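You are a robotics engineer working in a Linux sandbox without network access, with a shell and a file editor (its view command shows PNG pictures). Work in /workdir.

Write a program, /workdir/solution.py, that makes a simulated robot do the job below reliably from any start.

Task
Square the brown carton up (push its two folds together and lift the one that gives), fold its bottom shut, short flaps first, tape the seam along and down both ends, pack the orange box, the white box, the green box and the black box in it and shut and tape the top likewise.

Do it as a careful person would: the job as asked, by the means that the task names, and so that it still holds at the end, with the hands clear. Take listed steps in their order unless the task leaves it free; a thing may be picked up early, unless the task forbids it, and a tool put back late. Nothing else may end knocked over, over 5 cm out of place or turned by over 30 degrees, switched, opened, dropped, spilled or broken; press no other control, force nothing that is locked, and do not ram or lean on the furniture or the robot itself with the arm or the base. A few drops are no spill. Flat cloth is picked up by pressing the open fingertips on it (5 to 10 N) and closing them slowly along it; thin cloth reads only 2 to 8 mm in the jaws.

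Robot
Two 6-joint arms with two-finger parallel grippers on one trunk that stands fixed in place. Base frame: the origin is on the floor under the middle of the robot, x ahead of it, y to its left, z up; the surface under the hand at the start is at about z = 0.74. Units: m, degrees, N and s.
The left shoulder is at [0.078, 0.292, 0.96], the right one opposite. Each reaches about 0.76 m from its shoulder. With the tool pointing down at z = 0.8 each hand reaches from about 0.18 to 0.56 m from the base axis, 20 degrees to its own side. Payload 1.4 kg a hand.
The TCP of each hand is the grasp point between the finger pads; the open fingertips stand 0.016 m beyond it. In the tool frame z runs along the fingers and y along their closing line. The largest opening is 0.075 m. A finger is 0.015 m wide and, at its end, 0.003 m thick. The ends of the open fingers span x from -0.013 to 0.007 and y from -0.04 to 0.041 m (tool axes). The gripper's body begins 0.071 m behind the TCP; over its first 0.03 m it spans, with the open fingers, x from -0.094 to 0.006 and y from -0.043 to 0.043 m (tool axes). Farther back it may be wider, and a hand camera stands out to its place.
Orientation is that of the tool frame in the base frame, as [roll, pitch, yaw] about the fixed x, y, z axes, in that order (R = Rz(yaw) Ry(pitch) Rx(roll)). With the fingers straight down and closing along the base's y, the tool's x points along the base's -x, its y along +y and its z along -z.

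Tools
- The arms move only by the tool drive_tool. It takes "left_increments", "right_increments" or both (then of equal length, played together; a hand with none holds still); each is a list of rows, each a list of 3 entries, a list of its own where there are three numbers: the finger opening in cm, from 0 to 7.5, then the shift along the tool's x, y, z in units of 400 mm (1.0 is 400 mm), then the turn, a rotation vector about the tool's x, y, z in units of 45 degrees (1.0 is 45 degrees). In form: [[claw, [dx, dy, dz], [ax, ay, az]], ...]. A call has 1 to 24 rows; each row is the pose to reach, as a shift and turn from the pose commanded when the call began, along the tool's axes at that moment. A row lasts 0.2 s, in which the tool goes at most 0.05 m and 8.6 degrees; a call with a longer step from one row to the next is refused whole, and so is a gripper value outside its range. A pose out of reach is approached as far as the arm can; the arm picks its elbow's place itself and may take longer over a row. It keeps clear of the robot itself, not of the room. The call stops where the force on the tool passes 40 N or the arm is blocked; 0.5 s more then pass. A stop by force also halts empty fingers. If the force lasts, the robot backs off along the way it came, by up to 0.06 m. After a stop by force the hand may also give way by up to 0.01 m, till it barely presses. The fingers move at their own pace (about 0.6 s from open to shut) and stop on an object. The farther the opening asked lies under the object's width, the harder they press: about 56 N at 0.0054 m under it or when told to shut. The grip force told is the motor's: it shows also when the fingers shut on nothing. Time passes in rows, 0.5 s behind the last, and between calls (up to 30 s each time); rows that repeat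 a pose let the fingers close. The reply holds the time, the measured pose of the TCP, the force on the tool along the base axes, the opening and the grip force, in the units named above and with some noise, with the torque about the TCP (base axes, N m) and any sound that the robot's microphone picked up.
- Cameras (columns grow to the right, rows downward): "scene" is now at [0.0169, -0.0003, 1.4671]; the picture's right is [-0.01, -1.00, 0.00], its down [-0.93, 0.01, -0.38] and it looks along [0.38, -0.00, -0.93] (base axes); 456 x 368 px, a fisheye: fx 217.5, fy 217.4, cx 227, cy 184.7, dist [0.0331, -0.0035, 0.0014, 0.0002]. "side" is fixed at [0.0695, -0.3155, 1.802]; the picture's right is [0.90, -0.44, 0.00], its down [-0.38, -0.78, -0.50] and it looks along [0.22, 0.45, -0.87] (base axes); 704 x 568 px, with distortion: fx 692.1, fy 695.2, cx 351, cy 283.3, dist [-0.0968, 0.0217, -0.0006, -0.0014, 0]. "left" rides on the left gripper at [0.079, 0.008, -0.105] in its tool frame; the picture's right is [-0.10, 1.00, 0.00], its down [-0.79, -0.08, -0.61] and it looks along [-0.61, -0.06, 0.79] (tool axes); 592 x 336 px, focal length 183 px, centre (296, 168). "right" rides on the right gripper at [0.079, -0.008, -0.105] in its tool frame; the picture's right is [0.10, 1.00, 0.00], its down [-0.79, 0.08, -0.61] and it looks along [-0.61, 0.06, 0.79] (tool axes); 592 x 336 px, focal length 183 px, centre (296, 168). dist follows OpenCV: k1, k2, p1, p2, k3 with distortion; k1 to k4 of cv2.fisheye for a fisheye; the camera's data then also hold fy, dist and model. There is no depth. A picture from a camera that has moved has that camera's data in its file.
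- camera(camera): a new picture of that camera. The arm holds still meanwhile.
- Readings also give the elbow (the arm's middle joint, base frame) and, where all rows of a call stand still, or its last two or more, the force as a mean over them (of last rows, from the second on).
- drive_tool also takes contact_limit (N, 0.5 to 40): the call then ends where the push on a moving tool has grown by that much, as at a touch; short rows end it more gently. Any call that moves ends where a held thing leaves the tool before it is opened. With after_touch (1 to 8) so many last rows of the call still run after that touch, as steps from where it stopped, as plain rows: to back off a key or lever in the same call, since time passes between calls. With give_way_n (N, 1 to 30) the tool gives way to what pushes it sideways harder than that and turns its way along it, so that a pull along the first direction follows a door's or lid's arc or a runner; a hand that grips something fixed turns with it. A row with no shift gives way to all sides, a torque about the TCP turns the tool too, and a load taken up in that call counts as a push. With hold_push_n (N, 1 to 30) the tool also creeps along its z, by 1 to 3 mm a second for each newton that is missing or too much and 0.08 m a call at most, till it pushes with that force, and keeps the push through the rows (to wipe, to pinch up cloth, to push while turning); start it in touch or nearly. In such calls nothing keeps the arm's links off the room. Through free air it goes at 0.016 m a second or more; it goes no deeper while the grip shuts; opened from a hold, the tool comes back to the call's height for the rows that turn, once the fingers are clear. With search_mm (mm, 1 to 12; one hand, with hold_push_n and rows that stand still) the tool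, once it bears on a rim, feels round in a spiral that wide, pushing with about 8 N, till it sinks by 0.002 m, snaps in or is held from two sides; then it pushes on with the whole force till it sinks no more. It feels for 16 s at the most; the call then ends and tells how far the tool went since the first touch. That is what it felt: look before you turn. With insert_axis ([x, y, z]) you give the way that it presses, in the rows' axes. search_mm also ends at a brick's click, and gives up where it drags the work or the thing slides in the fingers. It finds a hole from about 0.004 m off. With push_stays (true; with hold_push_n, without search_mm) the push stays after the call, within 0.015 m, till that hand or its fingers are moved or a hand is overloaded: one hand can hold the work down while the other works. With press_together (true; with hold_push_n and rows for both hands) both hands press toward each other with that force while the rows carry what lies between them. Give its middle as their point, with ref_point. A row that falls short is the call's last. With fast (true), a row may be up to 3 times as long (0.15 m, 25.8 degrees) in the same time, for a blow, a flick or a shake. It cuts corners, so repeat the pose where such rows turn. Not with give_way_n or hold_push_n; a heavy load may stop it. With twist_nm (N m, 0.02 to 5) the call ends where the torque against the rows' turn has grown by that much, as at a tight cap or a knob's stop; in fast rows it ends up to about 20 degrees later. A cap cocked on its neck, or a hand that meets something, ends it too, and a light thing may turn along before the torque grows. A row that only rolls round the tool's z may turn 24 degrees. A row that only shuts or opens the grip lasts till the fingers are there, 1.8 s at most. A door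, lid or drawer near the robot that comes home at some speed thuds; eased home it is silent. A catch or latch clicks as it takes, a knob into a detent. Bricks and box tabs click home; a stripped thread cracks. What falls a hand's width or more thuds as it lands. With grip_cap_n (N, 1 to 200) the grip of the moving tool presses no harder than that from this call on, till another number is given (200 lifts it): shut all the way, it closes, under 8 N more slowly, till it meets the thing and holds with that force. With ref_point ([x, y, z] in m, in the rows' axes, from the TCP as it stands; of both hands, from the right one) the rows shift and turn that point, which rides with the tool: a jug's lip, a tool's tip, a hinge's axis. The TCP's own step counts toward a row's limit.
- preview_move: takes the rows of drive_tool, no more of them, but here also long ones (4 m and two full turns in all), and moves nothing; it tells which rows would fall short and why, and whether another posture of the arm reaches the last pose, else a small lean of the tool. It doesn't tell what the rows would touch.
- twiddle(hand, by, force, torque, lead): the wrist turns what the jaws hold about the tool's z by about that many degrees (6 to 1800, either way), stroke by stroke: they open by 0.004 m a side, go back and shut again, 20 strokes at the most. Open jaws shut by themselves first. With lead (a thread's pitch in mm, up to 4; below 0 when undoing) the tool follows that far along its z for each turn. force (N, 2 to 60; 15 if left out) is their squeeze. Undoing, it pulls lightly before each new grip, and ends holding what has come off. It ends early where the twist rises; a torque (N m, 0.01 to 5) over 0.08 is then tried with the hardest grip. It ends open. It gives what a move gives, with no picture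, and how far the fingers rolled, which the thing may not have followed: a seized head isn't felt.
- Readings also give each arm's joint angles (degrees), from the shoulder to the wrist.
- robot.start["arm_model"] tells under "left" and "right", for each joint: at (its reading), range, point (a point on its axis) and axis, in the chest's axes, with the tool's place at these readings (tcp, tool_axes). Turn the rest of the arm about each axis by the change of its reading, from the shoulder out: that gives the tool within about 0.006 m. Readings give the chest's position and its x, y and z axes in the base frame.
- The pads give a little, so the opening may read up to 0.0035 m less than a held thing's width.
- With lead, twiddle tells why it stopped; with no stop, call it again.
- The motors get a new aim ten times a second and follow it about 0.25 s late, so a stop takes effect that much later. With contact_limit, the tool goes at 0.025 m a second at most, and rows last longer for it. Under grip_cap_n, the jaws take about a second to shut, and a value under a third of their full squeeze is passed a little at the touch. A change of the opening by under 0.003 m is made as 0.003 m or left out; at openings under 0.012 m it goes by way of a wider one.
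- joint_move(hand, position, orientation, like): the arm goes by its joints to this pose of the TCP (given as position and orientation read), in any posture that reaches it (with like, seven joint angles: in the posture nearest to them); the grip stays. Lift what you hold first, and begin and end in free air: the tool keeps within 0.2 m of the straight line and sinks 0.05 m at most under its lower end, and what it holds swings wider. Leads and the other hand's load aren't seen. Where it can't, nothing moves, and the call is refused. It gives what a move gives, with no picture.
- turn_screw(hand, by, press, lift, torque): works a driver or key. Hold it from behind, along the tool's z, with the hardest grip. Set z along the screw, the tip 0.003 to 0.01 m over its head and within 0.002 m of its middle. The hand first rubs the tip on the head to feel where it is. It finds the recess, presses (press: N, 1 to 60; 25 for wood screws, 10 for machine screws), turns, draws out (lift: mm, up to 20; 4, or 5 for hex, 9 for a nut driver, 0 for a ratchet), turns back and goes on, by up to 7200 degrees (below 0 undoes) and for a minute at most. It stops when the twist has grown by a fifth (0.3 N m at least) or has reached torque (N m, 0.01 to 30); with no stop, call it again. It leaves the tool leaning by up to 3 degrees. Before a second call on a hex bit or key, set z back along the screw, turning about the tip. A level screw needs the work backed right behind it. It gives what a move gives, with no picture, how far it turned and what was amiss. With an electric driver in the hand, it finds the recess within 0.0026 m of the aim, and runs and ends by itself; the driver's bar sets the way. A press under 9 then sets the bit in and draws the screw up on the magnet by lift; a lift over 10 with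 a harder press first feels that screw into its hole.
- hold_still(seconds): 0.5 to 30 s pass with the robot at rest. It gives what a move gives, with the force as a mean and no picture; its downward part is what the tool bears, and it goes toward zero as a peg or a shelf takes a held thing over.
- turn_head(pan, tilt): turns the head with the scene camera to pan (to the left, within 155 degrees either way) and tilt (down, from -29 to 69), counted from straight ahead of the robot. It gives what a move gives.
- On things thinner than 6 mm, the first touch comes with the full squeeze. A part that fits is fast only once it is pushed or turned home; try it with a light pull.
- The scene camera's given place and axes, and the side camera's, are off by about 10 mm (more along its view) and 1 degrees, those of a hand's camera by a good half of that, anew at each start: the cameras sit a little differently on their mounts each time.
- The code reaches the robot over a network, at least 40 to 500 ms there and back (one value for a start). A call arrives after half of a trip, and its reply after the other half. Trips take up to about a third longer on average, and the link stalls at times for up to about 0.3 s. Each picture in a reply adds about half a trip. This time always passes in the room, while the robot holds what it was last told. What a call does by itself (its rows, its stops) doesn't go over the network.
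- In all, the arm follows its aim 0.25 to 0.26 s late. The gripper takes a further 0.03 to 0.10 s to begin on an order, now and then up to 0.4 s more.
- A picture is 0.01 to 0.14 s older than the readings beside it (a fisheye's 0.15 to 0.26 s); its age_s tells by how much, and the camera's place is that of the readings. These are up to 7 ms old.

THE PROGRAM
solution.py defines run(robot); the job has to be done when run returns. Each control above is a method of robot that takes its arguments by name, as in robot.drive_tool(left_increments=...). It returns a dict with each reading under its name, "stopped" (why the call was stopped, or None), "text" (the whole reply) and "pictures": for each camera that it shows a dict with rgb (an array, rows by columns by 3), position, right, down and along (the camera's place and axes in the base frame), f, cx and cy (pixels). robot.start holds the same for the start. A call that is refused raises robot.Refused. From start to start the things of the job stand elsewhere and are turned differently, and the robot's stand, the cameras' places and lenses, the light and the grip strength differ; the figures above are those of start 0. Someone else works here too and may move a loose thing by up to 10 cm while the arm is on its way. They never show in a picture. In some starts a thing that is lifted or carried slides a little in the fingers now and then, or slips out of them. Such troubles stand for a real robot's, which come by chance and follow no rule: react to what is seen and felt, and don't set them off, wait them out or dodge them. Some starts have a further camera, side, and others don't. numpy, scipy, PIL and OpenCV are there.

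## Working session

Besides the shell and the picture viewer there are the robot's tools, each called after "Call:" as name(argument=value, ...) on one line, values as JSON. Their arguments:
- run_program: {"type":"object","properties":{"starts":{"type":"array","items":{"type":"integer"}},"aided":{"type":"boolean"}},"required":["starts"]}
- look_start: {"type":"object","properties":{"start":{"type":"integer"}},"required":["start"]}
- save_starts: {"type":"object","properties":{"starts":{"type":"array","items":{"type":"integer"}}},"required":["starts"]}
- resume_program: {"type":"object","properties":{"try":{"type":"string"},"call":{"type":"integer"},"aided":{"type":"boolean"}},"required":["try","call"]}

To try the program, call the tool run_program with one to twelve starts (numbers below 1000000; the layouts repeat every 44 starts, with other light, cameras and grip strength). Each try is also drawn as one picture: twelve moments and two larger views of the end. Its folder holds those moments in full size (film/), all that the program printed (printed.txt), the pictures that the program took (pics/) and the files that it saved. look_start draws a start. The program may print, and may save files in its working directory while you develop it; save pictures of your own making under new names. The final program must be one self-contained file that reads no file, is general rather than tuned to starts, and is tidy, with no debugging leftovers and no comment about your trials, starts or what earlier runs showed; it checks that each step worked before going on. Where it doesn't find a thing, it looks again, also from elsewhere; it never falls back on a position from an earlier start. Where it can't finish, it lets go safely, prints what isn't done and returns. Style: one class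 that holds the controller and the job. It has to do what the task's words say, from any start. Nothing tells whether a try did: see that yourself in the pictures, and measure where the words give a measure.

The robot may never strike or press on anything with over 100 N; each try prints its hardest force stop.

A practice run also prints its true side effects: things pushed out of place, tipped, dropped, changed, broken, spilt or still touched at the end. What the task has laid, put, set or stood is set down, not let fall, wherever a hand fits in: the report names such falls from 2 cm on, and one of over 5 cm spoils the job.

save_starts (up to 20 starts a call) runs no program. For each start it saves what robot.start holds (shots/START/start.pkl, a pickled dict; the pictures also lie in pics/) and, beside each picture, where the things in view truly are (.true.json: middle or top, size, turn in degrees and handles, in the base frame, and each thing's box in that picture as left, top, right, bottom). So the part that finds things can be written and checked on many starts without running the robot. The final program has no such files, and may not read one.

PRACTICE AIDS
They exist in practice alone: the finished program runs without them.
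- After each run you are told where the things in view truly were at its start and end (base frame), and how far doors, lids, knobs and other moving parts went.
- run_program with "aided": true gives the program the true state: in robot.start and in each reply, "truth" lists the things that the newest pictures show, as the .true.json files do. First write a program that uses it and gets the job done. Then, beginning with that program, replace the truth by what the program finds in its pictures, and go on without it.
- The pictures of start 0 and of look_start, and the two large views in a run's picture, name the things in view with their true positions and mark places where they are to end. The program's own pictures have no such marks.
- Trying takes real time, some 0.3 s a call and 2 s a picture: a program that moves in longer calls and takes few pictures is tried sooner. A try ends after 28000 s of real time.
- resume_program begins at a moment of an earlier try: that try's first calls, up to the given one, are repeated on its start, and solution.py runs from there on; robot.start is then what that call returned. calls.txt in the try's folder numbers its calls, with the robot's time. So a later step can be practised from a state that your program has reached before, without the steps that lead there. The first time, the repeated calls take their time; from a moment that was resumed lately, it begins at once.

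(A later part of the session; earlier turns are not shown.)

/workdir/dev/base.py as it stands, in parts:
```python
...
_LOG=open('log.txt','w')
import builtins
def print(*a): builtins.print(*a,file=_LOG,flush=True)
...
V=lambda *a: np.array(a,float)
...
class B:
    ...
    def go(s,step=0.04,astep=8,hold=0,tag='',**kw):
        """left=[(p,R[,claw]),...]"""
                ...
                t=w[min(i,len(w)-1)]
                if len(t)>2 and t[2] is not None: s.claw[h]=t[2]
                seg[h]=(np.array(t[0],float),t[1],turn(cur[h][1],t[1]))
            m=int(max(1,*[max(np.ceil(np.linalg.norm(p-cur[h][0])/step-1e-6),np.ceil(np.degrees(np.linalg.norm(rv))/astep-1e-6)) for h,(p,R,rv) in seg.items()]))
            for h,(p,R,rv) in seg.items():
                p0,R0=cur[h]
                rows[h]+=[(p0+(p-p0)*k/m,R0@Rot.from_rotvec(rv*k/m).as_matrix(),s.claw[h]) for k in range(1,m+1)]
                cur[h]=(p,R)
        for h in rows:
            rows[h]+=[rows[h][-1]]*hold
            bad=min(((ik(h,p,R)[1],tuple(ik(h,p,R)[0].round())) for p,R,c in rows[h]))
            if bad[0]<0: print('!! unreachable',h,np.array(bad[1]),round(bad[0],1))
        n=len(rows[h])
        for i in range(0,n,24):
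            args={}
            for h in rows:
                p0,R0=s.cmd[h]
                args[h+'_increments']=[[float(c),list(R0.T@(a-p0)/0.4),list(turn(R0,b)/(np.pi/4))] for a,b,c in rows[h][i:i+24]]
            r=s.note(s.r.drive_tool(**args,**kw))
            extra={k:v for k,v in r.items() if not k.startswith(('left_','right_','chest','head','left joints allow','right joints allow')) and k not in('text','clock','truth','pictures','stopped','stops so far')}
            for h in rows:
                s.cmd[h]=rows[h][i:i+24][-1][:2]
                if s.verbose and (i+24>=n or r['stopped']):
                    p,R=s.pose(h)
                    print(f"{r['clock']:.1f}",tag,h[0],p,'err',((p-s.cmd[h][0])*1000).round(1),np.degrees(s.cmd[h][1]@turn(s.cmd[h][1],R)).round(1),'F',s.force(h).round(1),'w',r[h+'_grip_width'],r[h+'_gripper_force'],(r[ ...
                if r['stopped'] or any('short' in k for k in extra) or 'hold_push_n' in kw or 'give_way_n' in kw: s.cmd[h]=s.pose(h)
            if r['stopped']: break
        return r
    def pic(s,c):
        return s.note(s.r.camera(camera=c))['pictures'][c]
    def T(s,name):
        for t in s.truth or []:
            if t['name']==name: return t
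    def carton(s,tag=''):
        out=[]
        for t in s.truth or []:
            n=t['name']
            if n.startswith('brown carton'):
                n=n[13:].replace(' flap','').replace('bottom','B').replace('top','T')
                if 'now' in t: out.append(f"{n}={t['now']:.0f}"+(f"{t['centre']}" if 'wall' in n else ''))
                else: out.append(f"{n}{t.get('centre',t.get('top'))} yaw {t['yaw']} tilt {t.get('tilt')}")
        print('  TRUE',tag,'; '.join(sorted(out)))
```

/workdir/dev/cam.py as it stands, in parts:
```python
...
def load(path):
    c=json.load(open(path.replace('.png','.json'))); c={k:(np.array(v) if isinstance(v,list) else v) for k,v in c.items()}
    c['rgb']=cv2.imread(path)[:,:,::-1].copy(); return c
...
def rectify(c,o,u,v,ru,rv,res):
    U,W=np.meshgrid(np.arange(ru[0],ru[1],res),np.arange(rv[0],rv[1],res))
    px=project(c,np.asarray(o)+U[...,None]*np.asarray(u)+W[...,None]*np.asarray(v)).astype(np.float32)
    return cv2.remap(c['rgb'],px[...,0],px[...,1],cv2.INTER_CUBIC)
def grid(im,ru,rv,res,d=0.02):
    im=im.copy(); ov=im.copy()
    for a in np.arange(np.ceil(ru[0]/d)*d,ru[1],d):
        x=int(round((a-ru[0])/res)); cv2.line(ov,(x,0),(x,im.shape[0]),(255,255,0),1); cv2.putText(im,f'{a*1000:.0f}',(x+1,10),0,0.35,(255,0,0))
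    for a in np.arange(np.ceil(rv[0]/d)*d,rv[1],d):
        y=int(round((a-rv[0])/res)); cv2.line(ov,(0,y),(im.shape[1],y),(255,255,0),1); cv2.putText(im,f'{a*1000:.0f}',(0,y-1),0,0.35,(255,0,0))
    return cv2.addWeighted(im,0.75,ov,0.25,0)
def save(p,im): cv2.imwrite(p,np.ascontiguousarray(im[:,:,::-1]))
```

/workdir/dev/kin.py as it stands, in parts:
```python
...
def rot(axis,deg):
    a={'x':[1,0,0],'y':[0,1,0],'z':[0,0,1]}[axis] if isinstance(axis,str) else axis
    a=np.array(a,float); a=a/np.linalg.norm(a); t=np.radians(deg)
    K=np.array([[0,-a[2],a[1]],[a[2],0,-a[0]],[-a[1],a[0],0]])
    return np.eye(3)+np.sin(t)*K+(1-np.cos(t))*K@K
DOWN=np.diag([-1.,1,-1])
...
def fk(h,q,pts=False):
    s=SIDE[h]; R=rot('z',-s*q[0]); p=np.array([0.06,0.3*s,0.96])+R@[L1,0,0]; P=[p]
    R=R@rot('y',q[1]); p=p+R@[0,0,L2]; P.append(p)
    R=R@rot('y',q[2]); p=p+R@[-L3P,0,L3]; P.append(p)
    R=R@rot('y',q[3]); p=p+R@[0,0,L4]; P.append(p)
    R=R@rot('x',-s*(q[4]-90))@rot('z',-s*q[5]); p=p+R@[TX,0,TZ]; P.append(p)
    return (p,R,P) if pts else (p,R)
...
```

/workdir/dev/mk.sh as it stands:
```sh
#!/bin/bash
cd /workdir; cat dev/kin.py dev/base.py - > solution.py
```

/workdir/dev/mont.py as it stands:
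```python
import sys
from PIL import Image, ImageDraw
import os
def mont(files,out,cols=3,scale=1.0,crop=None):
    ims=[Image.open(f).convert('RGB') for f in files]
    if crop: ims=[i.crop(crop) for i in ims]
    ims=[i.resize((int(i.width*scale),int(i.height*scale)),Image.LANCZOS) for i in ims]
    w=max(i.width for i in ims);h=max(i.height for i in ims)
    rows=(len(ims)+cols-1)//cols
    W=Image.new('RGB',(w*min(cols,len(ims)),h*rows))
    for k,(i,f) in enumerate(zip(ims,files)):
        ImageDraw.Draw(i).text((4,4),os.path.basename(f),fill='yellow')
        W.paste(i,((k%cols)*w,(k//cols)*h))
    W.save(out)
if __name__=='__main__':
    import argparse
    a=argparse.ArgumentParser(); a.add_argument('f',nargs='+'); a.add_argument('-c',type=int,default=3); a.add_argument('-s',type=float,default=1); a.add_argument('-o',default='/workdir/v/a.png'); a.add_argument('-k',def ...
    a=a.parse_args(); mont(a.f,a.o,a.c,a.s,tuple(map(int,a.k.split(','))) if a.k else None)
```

Call:
resume_program(try="006_start33", call=21, aided=true)

```text
start 33: the program ran to its end; ended at 55 s after 18 calls; force stops 0; side effects: ct gun is still touched; picture: runs/007_start33/film.png
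truly, at the start (base frame, m): orange box middle [0.592, -0.124, 0.757], turned -39.0 degrees; brown carton inside top [0.315, 0.135, 0.808], turned -90.0 degrees; white box middle [0.575, 0.003, 0.757], turned -28.0 degrees; green box middle [0.591, 0.084, 0.757], turned 175.0 degrees; black box middle [0.564, 0.167, 0.757], turned 131.0 degrees; brown carton left wall middle [0.355, 0.165, 0.748], turned to 2.0 degrees (shut 90.0, open 0.0); brown carton left bottom flap middle [0.28, 0.165, 0.748], turned to 0.0 degrees (shut 90.0, open 0.0); brown carton left top flap middle [0.43, 0.165, 0.748], turned to 0.0 degrees (shut 90.0, open 0.0); brown carton front bottom flap middle [0.276, 0.135, 0.742], turned to 0.0 degrees (shut 90.0, open 0.0); brown carton front top flap middle [0.434, 0.135, 0.742], turned to 0.0 degrees (shut 90.0, open 0.0); red tape gun middle [0.409, 0.329, 0.769], turned 10.0 degrees; brown carton back bottom flap middle [0.276, 0.005, 0.75], turned to 0.0 degrees (shut 90.0, open 0.0); brown carton back wall middle [0.355, 0.005, 0.75], turned to 178.0 degrees (shut 90.0, open 0.0); brown carton back top flap middle [0.434, 0.005, 0.75], turned to 0.0 degrees (shut 90.0, open 0.0); white guide roller middle [0.405, 0.485, 0.762], turned -90.0 degrees; black guide roller middle [0.47, 0.485, 0.762], turned -90.0 degrees
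truly, at the end (base frame, m): orange box middle [0.592, -0.124, 0.757], turned -39.0 degrees; brown carton inside top [0.315, 0.135, 0.808], turned -90.0 degrees; white box middle [0.575, 0.003, 0.757], turned -28.0 degrees; green box middle [0.591, 0.084, 0.757], turned 175.0 degrees; black box middle [0.564, 0.167, 0.757], turned 131.0 degrees; red tape gun middle [0.425, 0.157, 1.034], turned -93.0 degrees; brown carton left top flap middle [0.43, 0.165, 0.748], turned to 0.0 degrees (shut 90.0, open 0.0); brown carton left wall middle [0.355, 0.165, 0.748], turned to 2.0 degrees (shut 90.0, open 0.0); brown carton front top flap middle [0.434, 0.135, 0.742], turned to 0.0 degrees (shut 90.0, open 0.0); brown carton left bottom flap middle [0.28, 0.165, 0.748], turned to 0.0 degrees (shut 90.0, open 0.0); brown carton front bottom flap middle [0.276, 0.135, 0.742], turned to 0.0 degrees (shut 90.0, open 0.0); brown carton back top flap middle [0.434, 0.005, 0.75], turned to 0.0 degrees (shut 90.0, open 0.0); brown carton back wall middle [0.355, 0.005, 0.75], turned to 178.0 degrees (shut 90.0, open 0.0); white guide roller middle [0.405, 0.485, 0.762], turned -90.0 degrees; black guide roller middle [0.47, 0.485, 0.762], turned -90.0 degrees; brown carton back bottom flap middle [0.276, 0.005, 0.75], turned to 0.0 degrees (shut 90.0, open 0.0)
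truly, parts that move: brown carton left wall turns from 90 (shut) to 0 (open) degrees: 2 at the start, 2 to 2 on the way, 2 at the end; brown carton left bottom flap turns from 90 (shut) to 0 (open) degrees: 0 at the start, 0 to 0 on the way, 0 at the end; brown carton left top flap turns from 90 (shut) to 0 (open) degrees: 0 at the start, 0 to 0 on the way, 0 at the end; brown carton front bottom flap turns from 90 (shut) to 0 (open) degrees: 0 at the start, 0 to 0 on the way, 0 at the end; brown carton front top flap turns from 90 (shut) to 0 (open) degrees: 0 at the start, 0 to 0 on the way, 0 at the end; brown carton back bottom flap turns from 90 (shut) to 0 (open) degrees: 0 at the start, 0 to 0 on the way, 0 at the end; brown carton back wall turns from 90 (shut) to 0 (open) degrees: 178 at the start, 178 to 178 on the way, 178 at the end; brown carton back top flap turns from 90 (shut) to 0 (open) degrees: 0 at the start, 0 to 0 on the way, 0 at the end
```

```bash
cd /workdir/runs; cd $(ls -d * | tail -1); pwd; grep -v '^ ' log.txt| cut -c1-200 ; ls pics | grep png | tr '\n' ' '
```

```text
/workdir/runs/007_start33
30.2  l [0.3337 0.2491 0.9775] err [-6.3 -0.9 -2.5] [-0.5  1.4 -1.1] F [ 0.3 -0.3 -5.8] w 0.0218 58.8  
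32.7  l [0.3327 0.2209 1.0352] err [-7.3  0.9 -4.8] [-0.2  1.5  0.3] F [ 0.6 -0.5 -5.7] w 0.0218 59.3  
{'name': 'red tape gun', 'centre': [0.367, 0.171, 1.046], 'size': [0.307, 0.125, 0.058], 'yaw': -74.0, 'tilt': 22, 'foot_top_z': [0.979, 1.112], 'handles': [[0.326, 0.255, 1.029]]}
35.4  l [0.3944 0.2213 1.1274] err [ -5.6   1.3 -22.6] [ 3.7  5.5 -1. ] F [ 2.1 -1.  -3.5] w 0.0218 58.7  
{'name': 'red tape gun', 'centre': [0.402, 0.154, 1.135], 'size': [0.307, 0.125, 0.058], 'yaw': -94.0, 'tilt': 73, 'foot_top_z': [1.049, 1.22], 'handles': [[0.404, 0.249, 1.129]]}
37.7  l [0.4183 0.2219 1.0286] err [ -1.7   1.9 -21.4] [ 4.6  5.8 -0.5] F [-0.8 -0.2 -2.7] w 0.0218 59.3  
tip [0.418  0.0309 1.0332]
(np.float64(66.9862228996287), array([0.3659, 0.0469, 1.0039]), array([[-0.9146, -0.1445,  0.3775],
41.1  r [0.3061 0.0283 0.9988] err [-11.9  -4.2  -5.1] [-1.5  0.7  1.7] F [-1.3 -1.  -1.4] w 0.0749 0.0  
42.2  r [0.3639 0.0473 1.0063] err [-2.   0.4  2.4] [ 0.2 -0.5 -0.6] F [-2.8 -0.6 -0.5] w 0.0749 0.0  
{'name': 'red tape gun', 'centre': [0.425, 0.155, 1.035], 'size': [0.307, 0.125, 0.058], 'yaw': -93.0, 'tilt': 83, 'foot_top_z': [0.952, 1.118], 'handles': [[0.428, 0.25, 1.029]]}
43.7  r [0.3123 0.0331 1.0024] err [-5.7  0.6 -1.5] [-0.4  0.2  1.4] F [1.6 1.7 0.5] w 0.0749 0.1  
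(np.float64(47.512113341318056), array([ 0.4244, -0.0304,  1.0279]), array([[-0.0328, -0.663 ,  0.7479],
47.5  r [ 0.3962 -0.07    1.0437] err [-7.8  1.2 -4.6] [ 1.1  1.6 -0.2] F [1.2 2.1 1. ] w 0.0749 0.1  
48.6  r [ 0.4193 -0.0297  1.028 ] err [-5.1  0.7  0.1] [-0.2  0.6  1.1] F [-0.5 -2.  -0.8] w 0.0749 0.0  
{'name': 'red tape gun', 'centre': [0.425, 0.155, 1.035], 'size': [0.307, 0.125, 0.058], 'yaw': -93.0, 'tilt': 83, 'foot_top_z': [0.951, 1.118], 'handles': [[0.428, 0.25, 1.029]]}
50.2  r [ 0.4017 -0.0684  1.0474] err [-2.3  2.8 -0.9] [ 0.9 -0.4 -0. ] F [0.8 0.8 0.9] w 0.0749 0.1  
(np.float64(30.535211899348738), array([ 0.4418, -0.0148,  1.0675]), array([[ 0.2436, -0.4684,  0.8493],
52.2  r [ 0.4236 -0.0383  1.1069] err [-5.8  1.4 -2.1] [1.2 0.5 0.5] F [ 0.  -1.6  0. ] w 0.0749 0.0  
53.4  r [ 0.4359 -0.0145  1.0677] err [-5.9  0.3  0.2] [-0.3  0.7  0.8] F [-1.1 -0.8  1. ] w 0.0749 0.0  
{'name': 'red tape gun', 'centre': [0.425, 0.157, 1.034], 'size': [0.307, 0.125, 0.058], 'yaw': -93.0, 'tilt': 83, 'foot_top_z': [0.95, 1.118], 'handles': [[0.427, 0.252, 1.029]]}
54.9  r [ 0.4267 -0.0344  1.1075] err [-2.7  5.3 -1.5] [ 1.5 -0.5  0.5] F [ 0.4 -0.2 -0.4] w 0.0749 0.1  
026_side.png 030_side.png 033_side.png 038_right.png 043_right.png 048_right.png 
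```

```bash
cd /workdir/runs/007_start33/pics; python3 /workdir/dev/mont.py 038_right.png 043_right.png 048_right.png -k 120,0,500,260 -s 2 -c 2;  python3 /workdir/dev/mont.py 026_side.png -k 50,100,450,400 -s 3 -o /workdir/v/b.png
```

```text
(no output)
```

View /workdir/v/a.png

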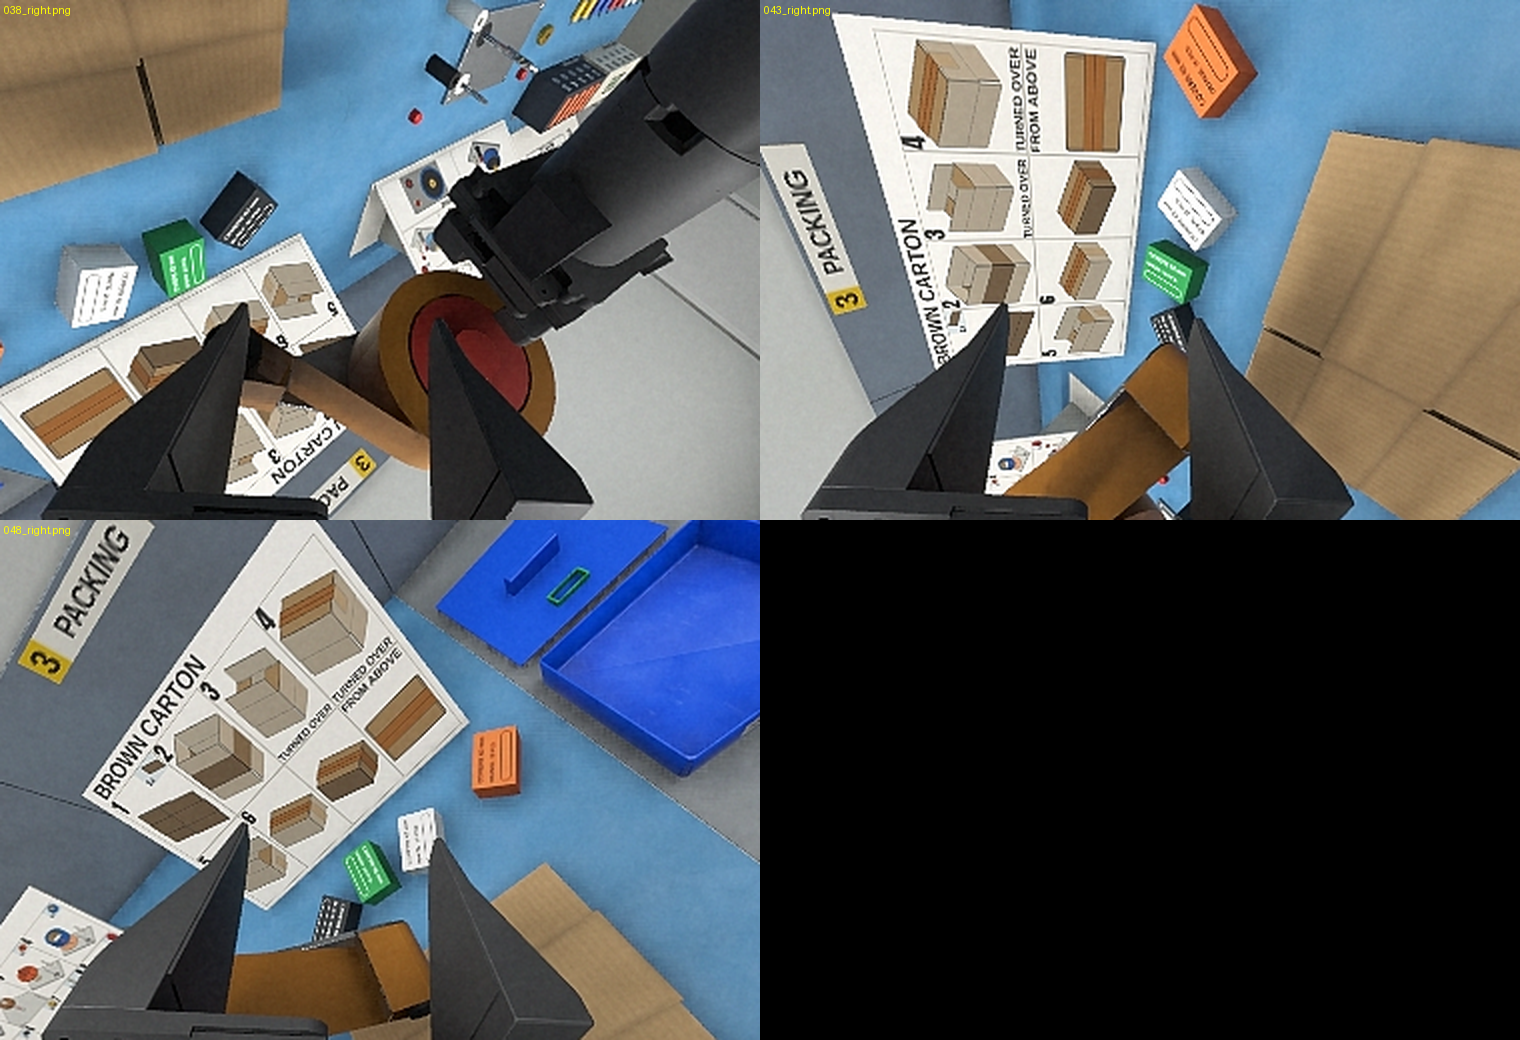

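View /workdir/v/b.png

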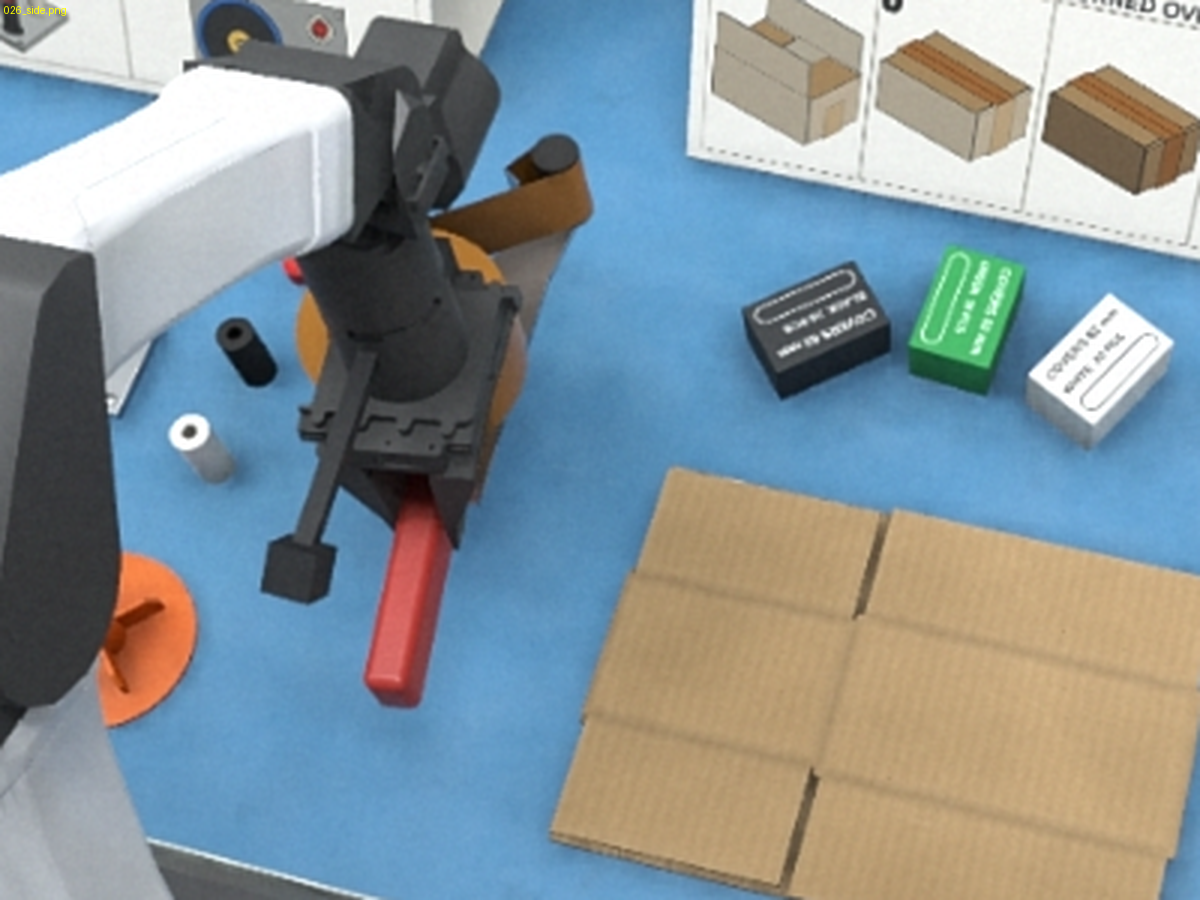

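```bash
cd /workdir/dev; python3 - <<'E'
from cam import *; from kin import *
ims=[]
d=rot('z',10)
for f in ['../runs/004_start33/pics/016_side.png','../runs/004_start33/pics/014_left.png','../runs/006_start33/pics/010_side.png']:
    c=load(f); ru,rv=(-0.17,0.18),(-0.075,0.075)
    im=rectify(c,[0.409,0.329,0.794],d[:,0],-d[:,1],ru,rv,0.0003)
    im=(255*(im/255.)**0.6).astype(np.uint8)
    ims.append(grid(im,ru,rv,0.0003))
save('../v/a.png',np.vstack(ims))
E
```

```text
(no output)
```

View /workdir/v/a.png

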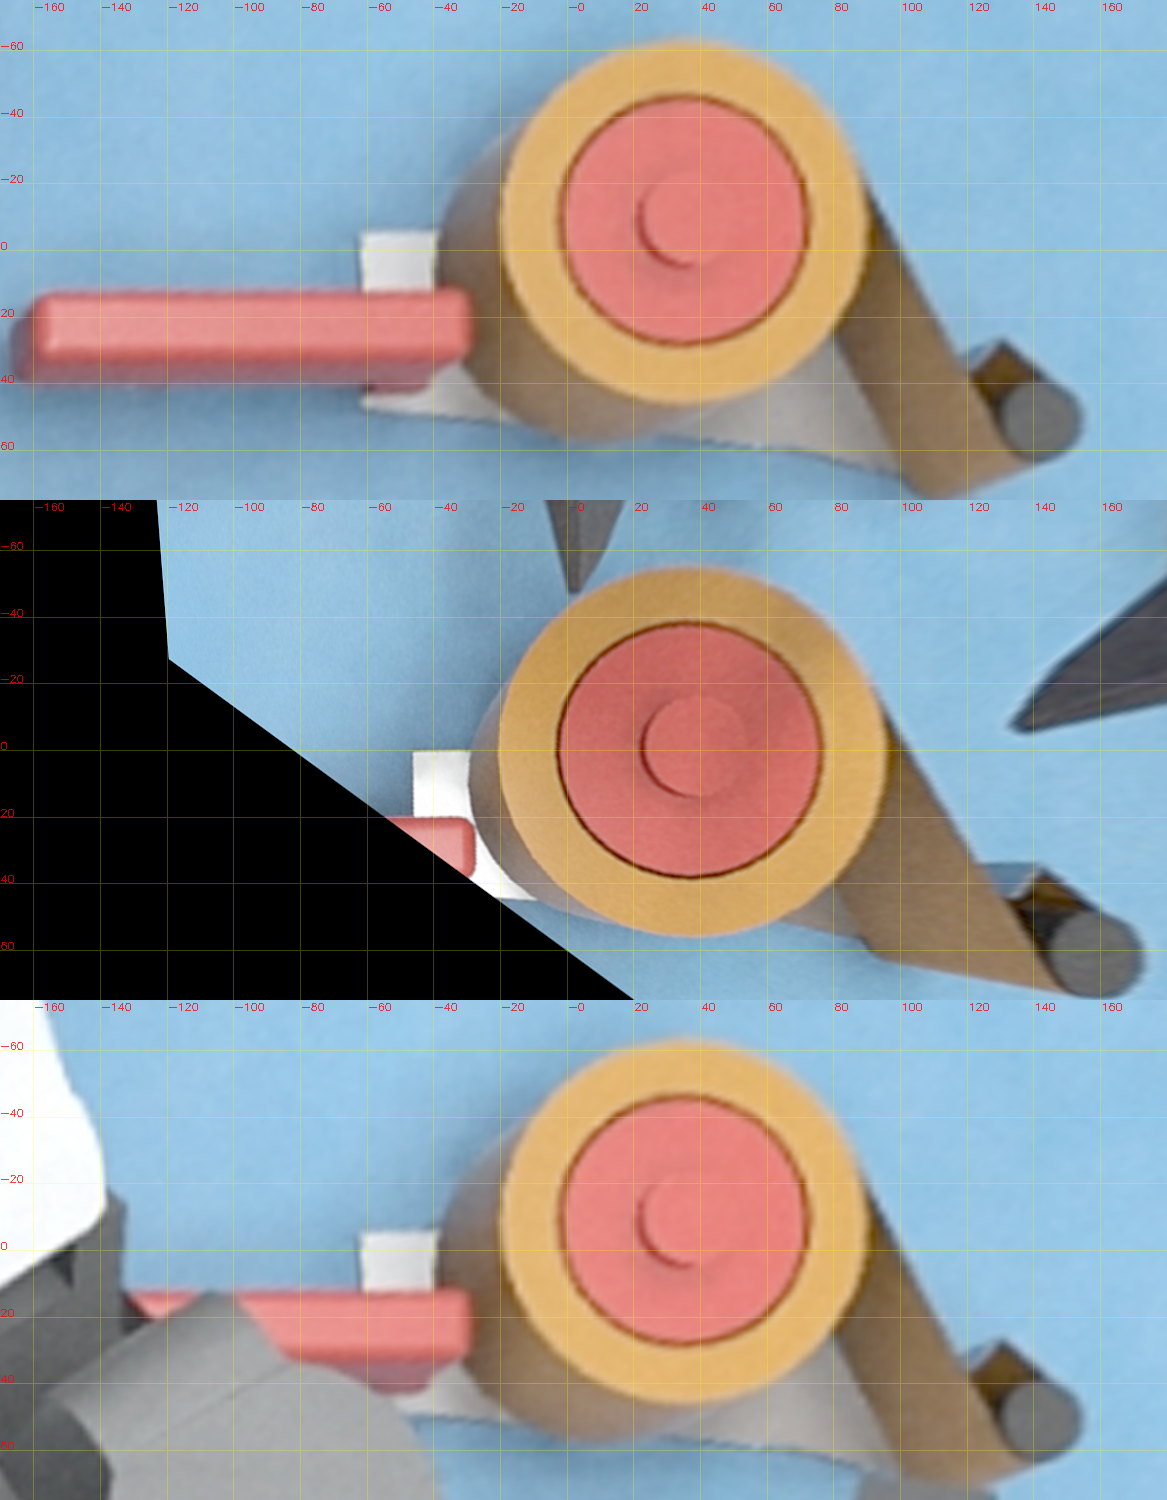

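```bash
cd /workdir
dev/mk.sh <<'E'
def run(robot):
    b=B(robot)
    robot.turn_head(pan=0,tilt=65)
    x=0.373; yl=0.174; yr=-0.146
    RL=rot('x',-30)@DOWN; RR=rot('x',30)@DOWN
    tip=lambda p,R:(np.array(p)-R@[-0.002,0,0.016],R)
    b.go(left=tip([x,yl+0.02,0.86],RL)+(0,),right=tip([x,yr-0.02,0.86],RR)+(0,))
    b.go(left=tip([x,yl+0.02,0.765],RL),right=tip([x,yr-0.02,0.765],RR))
    b.go(left=tip([x,yl+0.02,0.72],RL),contact_limit=5,step=0.005)
    b.go(right=tip([x,yr-0.02,0.72],RR),contact_limit=5,step=0.005)
    b.pic('side'); b.carton()
    pl=b.cmd['left'][0]; pr=b.cmd['right'][0]
    for k in range(2,9):
        b.go(left=(pl+V(0,-min(0.025,k*0.006),0.001),RL),right=(pr+V(0,k*0.006,0.001),RR),step=0.005,hold=2)
        b.carton()
        if b.T('brown carton left wall')['now']>4: break
    b.pic('side')
E
```

```text
(no output)
```

Call:
run_program(starts=[26], aided=true)

```text
start 26: the program ran to its end; ended at 22 s after 14 calls; force stops 0; side effects: ct carton is still touched; ct carton right is still touched; picture: runs/008_start26/film.png
truly, at the start (base frame, m): orange box middle [0.62, -0.148, 0.757], turned 109.0 degrees; brown carton inside top [0.333, 0.078, 0.808], turned -89.0 degrees; white box middle [0.574, 0.067, 0.757], turned -93.0 degrees; green box middle [0.615, 0.157, 0.757], turned -96.0 degrees; black box middle [0.54, 0.18, 0.757], turned -93.0 degrees; brown carton back bottom flap middle [0.295, -0.052, 0.75], turned to 0.0 degrees (shut 90.0, open 0.0); brown carton back wall middle [0.374, -0.051, 0.75], turned to 178.0 degrees (shut 90.0, open 0.0); brown carton front bottom flap middle [0.294, 0.078, 0.742], turned to 0.0 degrees (shut 90.0, open 0.0); brown carton left bottom flap middle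 [0.298, 0.108, 0.748], turned to 0.0 degrees (shut 90.0, open 0.0); red tape gun middle [0.409, 0.329, 0.769], turned 10.0 degrees; brown carton back top flap middle [0.453, -0.051, 0.75], turned to 0.0 degrees (shut 90.0, open 0.0); brown carton left wall middle [0.373, 0.109, 0.748], turned to 2.0 degrees (shut 90.0, open 0.0); brown carton left top flap middle [0.447, 0.109, 0.748], turned to 0.0 degrees (shut 90.0, open 0.0); brown carton front top flap middle [0.452, 0.079, 0.742], turned to 0.0 degrees (shut 90.0, open 0.0); white guide roller middle [0.405, 0.485, 0.762], turned -90.0 degrees; roll hub middle [0.29, 0.505, 0.756], turned -90.0 degrees
truly, at the end (base frame, m): orange box middle [0.62, -0.148, 0.757], turned 109.0 degrees; brown carton inside top [0.334, 0.077, 0.809], turned -90.0 degrees; white box middle [0.574, 0.067, 0.757], turned -93.0 degrees; green box middle [0.615, 0.157, 0.757], turned -96.0 degrees; black box middle [0.54, 0.18, 0.757], turned -93.0 degrees; brown carton right wall middle [0.374, -0.083, 0.744], turned to 2.0 degrees (shut 90.0, open 0.0); brown carton left wall middle [0.373, 0.108, 0.748], turned to 2.0 degrees (shut 90.0, open 0.0); brown carton left bottom flap middle [0.298, 0.107, 0.748], turned to 0.0 degrees (shut 90.0, open 0.0); brown carton back wall middle [0.374, -0.052, 0.75], turned to 178.0 degrees (shut 90.0, open 0.0); brown carton right bottom flap middle [0.299, -0.083, 0.744], turned to -0.0 degrees (shut 90.0, open 0.0); brown carton left top flap middle [0.448, 0.108, 0.748], turned to 0.0 degrees (shut 90.0, open 0.0); brown carton back bottom flap middle [0.295, -0.053, 0.75], turned to 0.0 degrees (shut 90.0, open 0.0); brown carton front bottom flap middle [0.294, 0.077, 0.742], turned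 to 0.0 degrees (shut 90.0, open 0.0); brown carton back top flap middle [0.453, -0.052, 0.75], turned to 0.0 degrees (shut 90.0, open 0.0); brown carton front top flap middle [0.452, 0.078, 0.742], turned to 0.0 degrees (shut 90.0, open 0.0); red tape gun middle [0.409, 0.329, 0.769], turned 10.0 degrees
truly, parts that move: brown carton back bottom flap turns from 90 (shut) to 0 (open) degrees: 0 at the start, 0 to 0 on the way, 0 at the end; brown carton back wall turns from 90 (shut) to 0 (open) degrees: 178 at the start, 178 to 178 on the way, 178 at the end; brown carton front bottom flap turns from 90 (shut) to 0 (open) degrees: 0 at the start, 0 to 0 on the way, 0 at the end; brown carton left bottom flap turns from 90 (shut) to 0 (open) degrees: 0 at the start, 0 to 0 on the way, 0 at the end; brown carton back top flap turns from 90 (shut) to 0 (open) degrees: 0 at the start, 0 to 0 on the way, 0 at the end; brown carton left wall turns from 90 (shut) to 0 (open) degrees: 2 at the start, 2 to 2 on the way, 2 at the end; brown carton left top flap turns from 90 (shut) to 0 (open) degrees: 0 at the start, 0 to 0 on the way, 0 at the end; brown carton front top flap turns from 90 (shut) to 0 (open) degrees: 0 at the start, 0 to 0 on the way, 0 at the end
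```

```bash
cd /workdir; cat > dev/last.sh <<'E'
#!/bin/bash
cd /workdir/runs; cd $(ls -d * | tail -1); pwd; cut -c1-${1:-260} log.txt; tail -5 printed.txt; ls pics | grep png | grep -v ^000 | tr '\n' ' '; tail -1 calls.txt
E
chmod +x dev/last.sh; dev/last.sh
```

```text
/workdir/runs/008_start26
3.2  l [0.3675 0.2062 0.8728] err [-3.5  4.2 -1.1] [2.  1.2 0.4] F [-0.5 -1.2  0.2] w 0.0 40.3  
3.2  r [ 0.3676 -0.1774  0.8721] err [-3.4 -3.4 -1.8] [-2.1  0.9 -1.5] F [-2.7 -0.2 -0.3] w 0.0 40.9  
4.6  l [0.3666 0.2046 0.7812] err [-4.4  2.6  2.3] [0.8 1.5 0.1] F [-0.3 -0.9  0.6] w 0.0 40.3  
4.6  r [ 0.3669 -0.1758  0.7817] err [-4.1 -1.8  2.8] [-0.6  1.2 -0.4] F [0.6 0.1 1. ] w 0.0 40.7  
7.0  l [0.3692 0.2028 0.752 ] err [-1.8  0.8 18.1] [-0.1  0.7  0.3] F [2.9 2.6 1. ] w 0.0 40.6 stopped in row 8 (left hand): the force on the tool changed by as much {'stopped in row 8 (left hand)': "the force on the tool changed by as much as was asked; the c
9.4  r [ 0.3685 -0.1744  0.7534] err [-2.5 -0.4 19.5] [ 0.3  0.9 -0.5] F [ 0.  -1.2  2.1] w 0.0 40.6 stopped in row 8 (right hand): the force on the tool changed by as muc {'stopped in row 8 (right hand)': "the force on the tool changed by as much as was asked
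  TRUE  back B=0; back T=0; back wall=178[0.374, -0.051, 0.75]; front B=0; front T=0; inside[0.333, 0.078, 0.808] yaw -89.0 tilt None; left B=0; left T=0; left wall=2[0.373, 0.109, 0.748]
11.6  l [0.3674 0.1903 0.752 ] err [-1.8 -0.5 -1. ] [ 0.   0.3 -0.4] F [ 2.1  0.2 -0.9] w 0.0 40.9  
11.6  r [ 0.3685 -0.1675  0.7536] err [ 0.  -5.1 -0.8] [-1.4 -0.4  0.3] F [ 1.3 -4.7  4.5] w 0.0 41.0  
  TRUE  back B=0; back T=0; back wall=178[0.374, -0.051, 0.75]; front B=0; front T=0; inside[0.333, 0.078, 0.808] yaw -89.0 tilt None; left B=0; left T=0; left wall=2[0.373, 0.109, 0.748]
13.2  l [0.3674 0.1851 0.7524] err [-1.8  0.3 -0.6] [-0.1  0.3 -0.4] F [ 1.9  0.2 -1.3] w 0.0 41.1  
13.2  r [ 0.3703 -0.1599  0.7538] err [ 1.8 -3.5 -0.6] [-1.4 -1.   0.3] F [ 0.  -0.3  0.4] w 0.0 41.1  
  TRUE  back B=0; back T=0; back wall=178[0.374, -0.051, 0.75]; front B=0; front T=0; inside[0.333, 0.078, 0.808] yaw -89.0 tilt None; left B=0; left T=0; left wall=2[0.373, 0.109, 0.748]
14.8  l [0.3676 0.1793 0.7524] err [-1.6  0.5 -0.6] [-0.1  0.3 -0.4] F [ 0.3  0.9 -1.2] w 0.0 41.0  
14.8  r [ 0.3699 -0.1533  0.7541] err [ 1.4 -2.9 -0.3] [-1.3 -1.   0.4] F [-1.5 -0.4  1.1] w 0.0 40.1  
  TRUE  back B=0; back T=0; back wall=178[0.374, -0.053, 0.75]; front B=0; front T=0; inside[0.333, 0.077, 0.808] yaw -90.0 tilt None; left B=0; left T=0; left wall=2[0.373, 0.107, 0.748]
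16.3  l [0.368 0.179 0.752] err [-1.2  1.2 -1. ] [ 0.2  0.2 -0.4] F [1.3 2.4 0.2] w 0.0 41.3  
16.3  r [ 0.3695 -0.1509  0.754 ] err [ 1.  -6.5 -0.4] [-1.7 -0.9  0.6] F [-1.  -5.3  4.4] w 0.0 41.0  
  TRUE  back B=0; back T=0; back wall=178[0.374, -0.053, 0.75]; front B=0; front T=0; inside[0.334, 0.077, 0.809] yaw -90.0 tilt None; left B=0; left T=0; left wall=2[0.373, 0.107, 0.748]
17.9  l [0.368  0.1791 0.752 ] err [-1.2  1.3 -1. ] [ 0.2  0.2 -0.4] F [ 1.2  2.3 -0. ] w 0.0 40.9  
17.9  r [ 0.3692 -0.1496  0.7539] err [  0.7 -11.2  -0.5] [-3.  -0.6  0.5] F [  1.  -11.4  11. ] w 0.0 40.8  
  TRUE  back B=0; back T=0; back wall=178[0.374, -0.052, 0.75]; front B=0; front T=0; inside[0.334, 0.077, 0.809] yaw -90.0 tilt None; left B=0; left T=0; left wall=2[0.373, 0.108, 0.748]
19.5  l [0.3681 0.1792 0.7519] err [-1.1  1.4 -1.1] [ 0.3  0.2 -0.3] F [ 1.1  2.4 -0.3] w 0.0 41.0  
19.5  r [ 0.3689 -0.1482  0.7535] err [  0.4 -15.8  -0.9] [-4.3 -0.6  0.6] F [  1.  -15.6  16.9] w 0.0 41.0  
  TRUE  back B=0; back T=0; back wall=178[0.374, -0.052, 0.75]; front B=0; front T=0; inside[0.334, 0.077, 0.809] yaw -90.0 tilt None; left B=0; left T=0; left wall=2[0.373, 0.108, 0.748]
21.1  l [0.3681 0.1793 0.7519] err [-1.1  1.5 -1.1] [ 0.4  0.2 -0.3] F [1.  2.4 0.4] w 0.0 41.2  
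21.1  r [ 0.3688 -0.147   0.7534] err [  0.3 -20.6  -1. ] [-5.5 -0.6  0.6] F [  1.4 -19.4  21.3] w 0.0 41.0  
  TRUE  back B=0; back T=0; back wall=178[0.374, -0.052, 0.75]; front B=0; front T=0; inside[0.334, 0.077, 0.809] yaw -90.0 tilt None; left B=0; left T=0; left wall=2[0.373, 0.108, 0.748]
007_side.png 017_side.png 14 21.4 s camera
```

```bash
cd /workdir; python3 - <<'E'
s=open('dev/base.py').read()
s=s.replace("import builtins","import builtins,json\n_J=open('calls.jsonl','w')")
s=s.replace("""            for h in rows:
                s.cmd[h]=rows[h][i:i+24][-1][:2]
""","""            _J.write(json.dumps({'tag':tag,'cmd':{h:[list(rows[h][i:i+24][-1][0]),rows[h][i:i+24][-1][1].tolist()] for h in rows},'r':{k:v for k,v in r.items() if k not in('pictures','text')}})+'\\n'); _J.flush()
            for h in rows:
                s.cmd[h]=rows[h][i:i+24][-1][:2]
""")
s=s.replace("'left joints allow',","'left joints allow','stopped in',")
s=s.replace("""    def carton(s,tag=''):
        out=[]""","""    def carton(s,tag='',short=False):
        out=[]
        if short:
            print('  TRUE',tag,' '.join(f"{t['name'][13:]}={t['now']:.0f}{t['centre']}" for t in s.truth if t['name'].endswith('wall'))); return""")
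open('dev/base.py','w').write(s)
E
cat >> dev/kin.py <<'E'
def jac(h,q):
    p,R=fk(h,q); J=np.zeros((6,6))
    for i in range(6):
        d=np.array(q,float); d[i]+=0.01; p1,R1=fk(h,d)
        J[:3,i]=(p1-p)/np.radians(0.01); J[3:,i]=Rot.from_matrix(R1@R.T).as_rotvec()/np.radians(0.01)
    return J
E
dev/mk.sh <<'E'
def run(robot):
    b=B(robot)
    robot.turn_head(pan=0,tilt=65)
    x=0.373; yl=0.174; yr=-0.146
    RL=DOWN; RR=DOWN
    tip=lambda p,R:(np.array(p)-R@[-0.002,0,0.016],R)
    b.go(left=tip([x,yl+0.015,0.86],RL)+(0,),right=tip([x,yr-0.015,0.86],RR)+(0,))
    b.go(left=tip([x,yl+0.015,0.765],RL),right=tip([x,yr-0.015,0.765],RR))
    b.go(left=tip([x,yl+0.015,0.72],RL),contact_limit=5,step=0.005)
    b.go(right=tip([x,yr-0.015,0.72],RR),contact_limit=5,step=0.005)
    b.pic('side'); b.carton()
    pl=b.cmd['left'][0]+V(0,0,0.003); pr=b.cmd['right'][0]+V(0,0,0.004)
    b.go(left=(pl,RL),right=(pr,RR))
    pl=pl+V(0,-0.012,0); pr=pr+V(0,0.012,0)
    for k in range(0,12,2):
        w=V(0,0,0.1663)
        A=rot('x',-k); Bm=rot('x',k)
        b.go(left=(pl+w-A@w+V(0,-0.0005*k,-0.1663*(1-np.cos(np.radians(k)))*0),A@RL),right=(pr+w-Bm@w+V(0,0.0005*k,0),Bm@RR),step=0.005,hold=2)
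        b.carton(short=True)
    b.pic('side')
E
```

```text
(no output)
```

Call:
run_program(starts=[26], aided=true)

```text
start 26: the program ran to its end; ended at 21 s after 14 calls; force stops 0; side effects: ct carton back is still touched; ct carton left is still touched; picture: runs/009_start26/film.png
truly, at the start (base frame, m): orange box middle [0.62, -0.148, 0.757], turned 109.0 degrees; brown carton inside top [0.333, 0.078, 0.808], turned -89.0 degrees; white box middle [0.574, 0.067, 0.757], turned -93.0 degrees; green box middle [0.615, 0.157, 0.757], turned -96.0 degrees; black box middle [0.54, 0.18, 0.757], turned -93.0 degrees; brown carton back bottom flap middle [0.295, -0.052, 0.75], turned to 0.0 degrees (shut 90.0, open 0.0); brown carton back wall middle [0.374, -0.051, 0.75], turned to 178.0 degrees (shut 90.0, open 0.0); brown carton front bottom flap middle [0.294, 0.078, 0.742], turned to 0.0 degrees (shut 90.0, open 0.0); brown carton left bottom flap middle [0.298, 0.108, 0.748], turned to 0.0 degrees (shut 90.0, open 0.0); red tape gun middle [0.409, 0.329, 0.769], turned 10.0 degrees; brown carton back top flap middle [0.453, -0.051, 0.75], turned to 0.0 degrees (shut 90.0, open 0.0); brown carton left wall middle [0.373, 0.109, 0.748], turned to 2.0 degrees (shut 90.0, open 0.0); brown carton left top flap middle [0.447, 0.109, 0.748], turned to 0.0 degrees (shut 90.0, open 0.0); brown carton front top flap middle [0.452, 0.079, 0.742], turned to 0.0 degrees (shut 90.0, open 0.0); white guide roller middle [0.405, 0.485, 0.762], turned -90.0 degrees; roll hub middle [0.29, 0.505, 0.756], turned -90.0 degrees
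truly, at the end (base frame, m): orange box middle [0.62, -0.148, 0.757], turned 109.0 degrees; brown carton inside top [0.332, 0.078, 0.808], turned -90.0 degrees; white box middle [0.574, 0.067, 0.757], turned -93.0 degrees; green box middle [0.615, 0.157, 0.757], turned -96.0 degrees; black box middle [0.54, 0.18, 0.757], turned -93.0 degrees; brown carton left wall middle [0.372, 0.108, 0.748], turned to 2.0 degrees (shut 90.0, open 0.0); brown carton right bottom flap middle [0.298, -0.082, 0.744], turned to -0.0 degrees (shut 90.0, open 0.0); brown carton back wall middle [0.373, -0.052, 0.75], turned to 178.0 degrees (shut 90.0, open 0.0); brown carton left bottom flap middle [0.297, 0.108, 0.748], turned to 0.0 degrees (shut 90.0, open 0.0); brown carton left top flap middle [0.447, 0.109, 0.748], turned to 0.0 degrees (shut 90.0, open 0.0); brown carton back bottom flap middle [0.294, -0.052, 0.75], turned to 0.0 degrees (shut 90.0, open 0.0); brown carton front bottom flap middle [0.293, 0.078, 0.742], turned to 0.0 degrees (shut 90.0, open 0.0); brown carton front top flap middle [0.451, 0.079, 0.742], turned to 0.0 degrees (shut 90.0, open 0.0); brown carton back top flap middle [0.452, -0.051, 0.75], turned to 0.0 degrees (shut 90.0, open 0.0); red tape gun middle [0.409, 0.329, 0.769], turned 10.0 degrees; blue case middle [0.55, -0.322, 0.761], turned -90.0 degrees
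truly, parts that move: brown carton back bottom flap turns from 90 (shut) to 0 (open) degrees: 0 at the start, 0 to 0 on the way, 0 at the end; brown carton back wall turns from 90 (shut) to 0 (open) degrees: 178 at the start, 178 to 178 on the way, 178 at the end; brown carton front bottom flap turns from 90 (shut) to 0 (open) degrees: 0 at the start, 0 to 0 on the way, 0 at the end; brown carton left bottom flap turns from 90 (shut) to 0 (open) degrees: 0 at the start, 0 to 0 on the way, 0 at the end; brown carton back top flap turns from 90 (shut) to 0 (open) degrees: 0 at the start, 0 to 0 on the way, 0 at the end; brown carton left wall turns from 90 (shut) to 0 (open) degrees: 2 at the start, 2 to 2 on the way, 2 at the end; brown carton left top flap turns from 90 (shut) to 0 (open) degrees: 0 at the start, 0 to 0 on the way, 0 at the end; brown carton front top flap turns from 90 (shut) to 0 (open) degrees: 0 at the start, 0 to 0 on the way, 0 at the end
```

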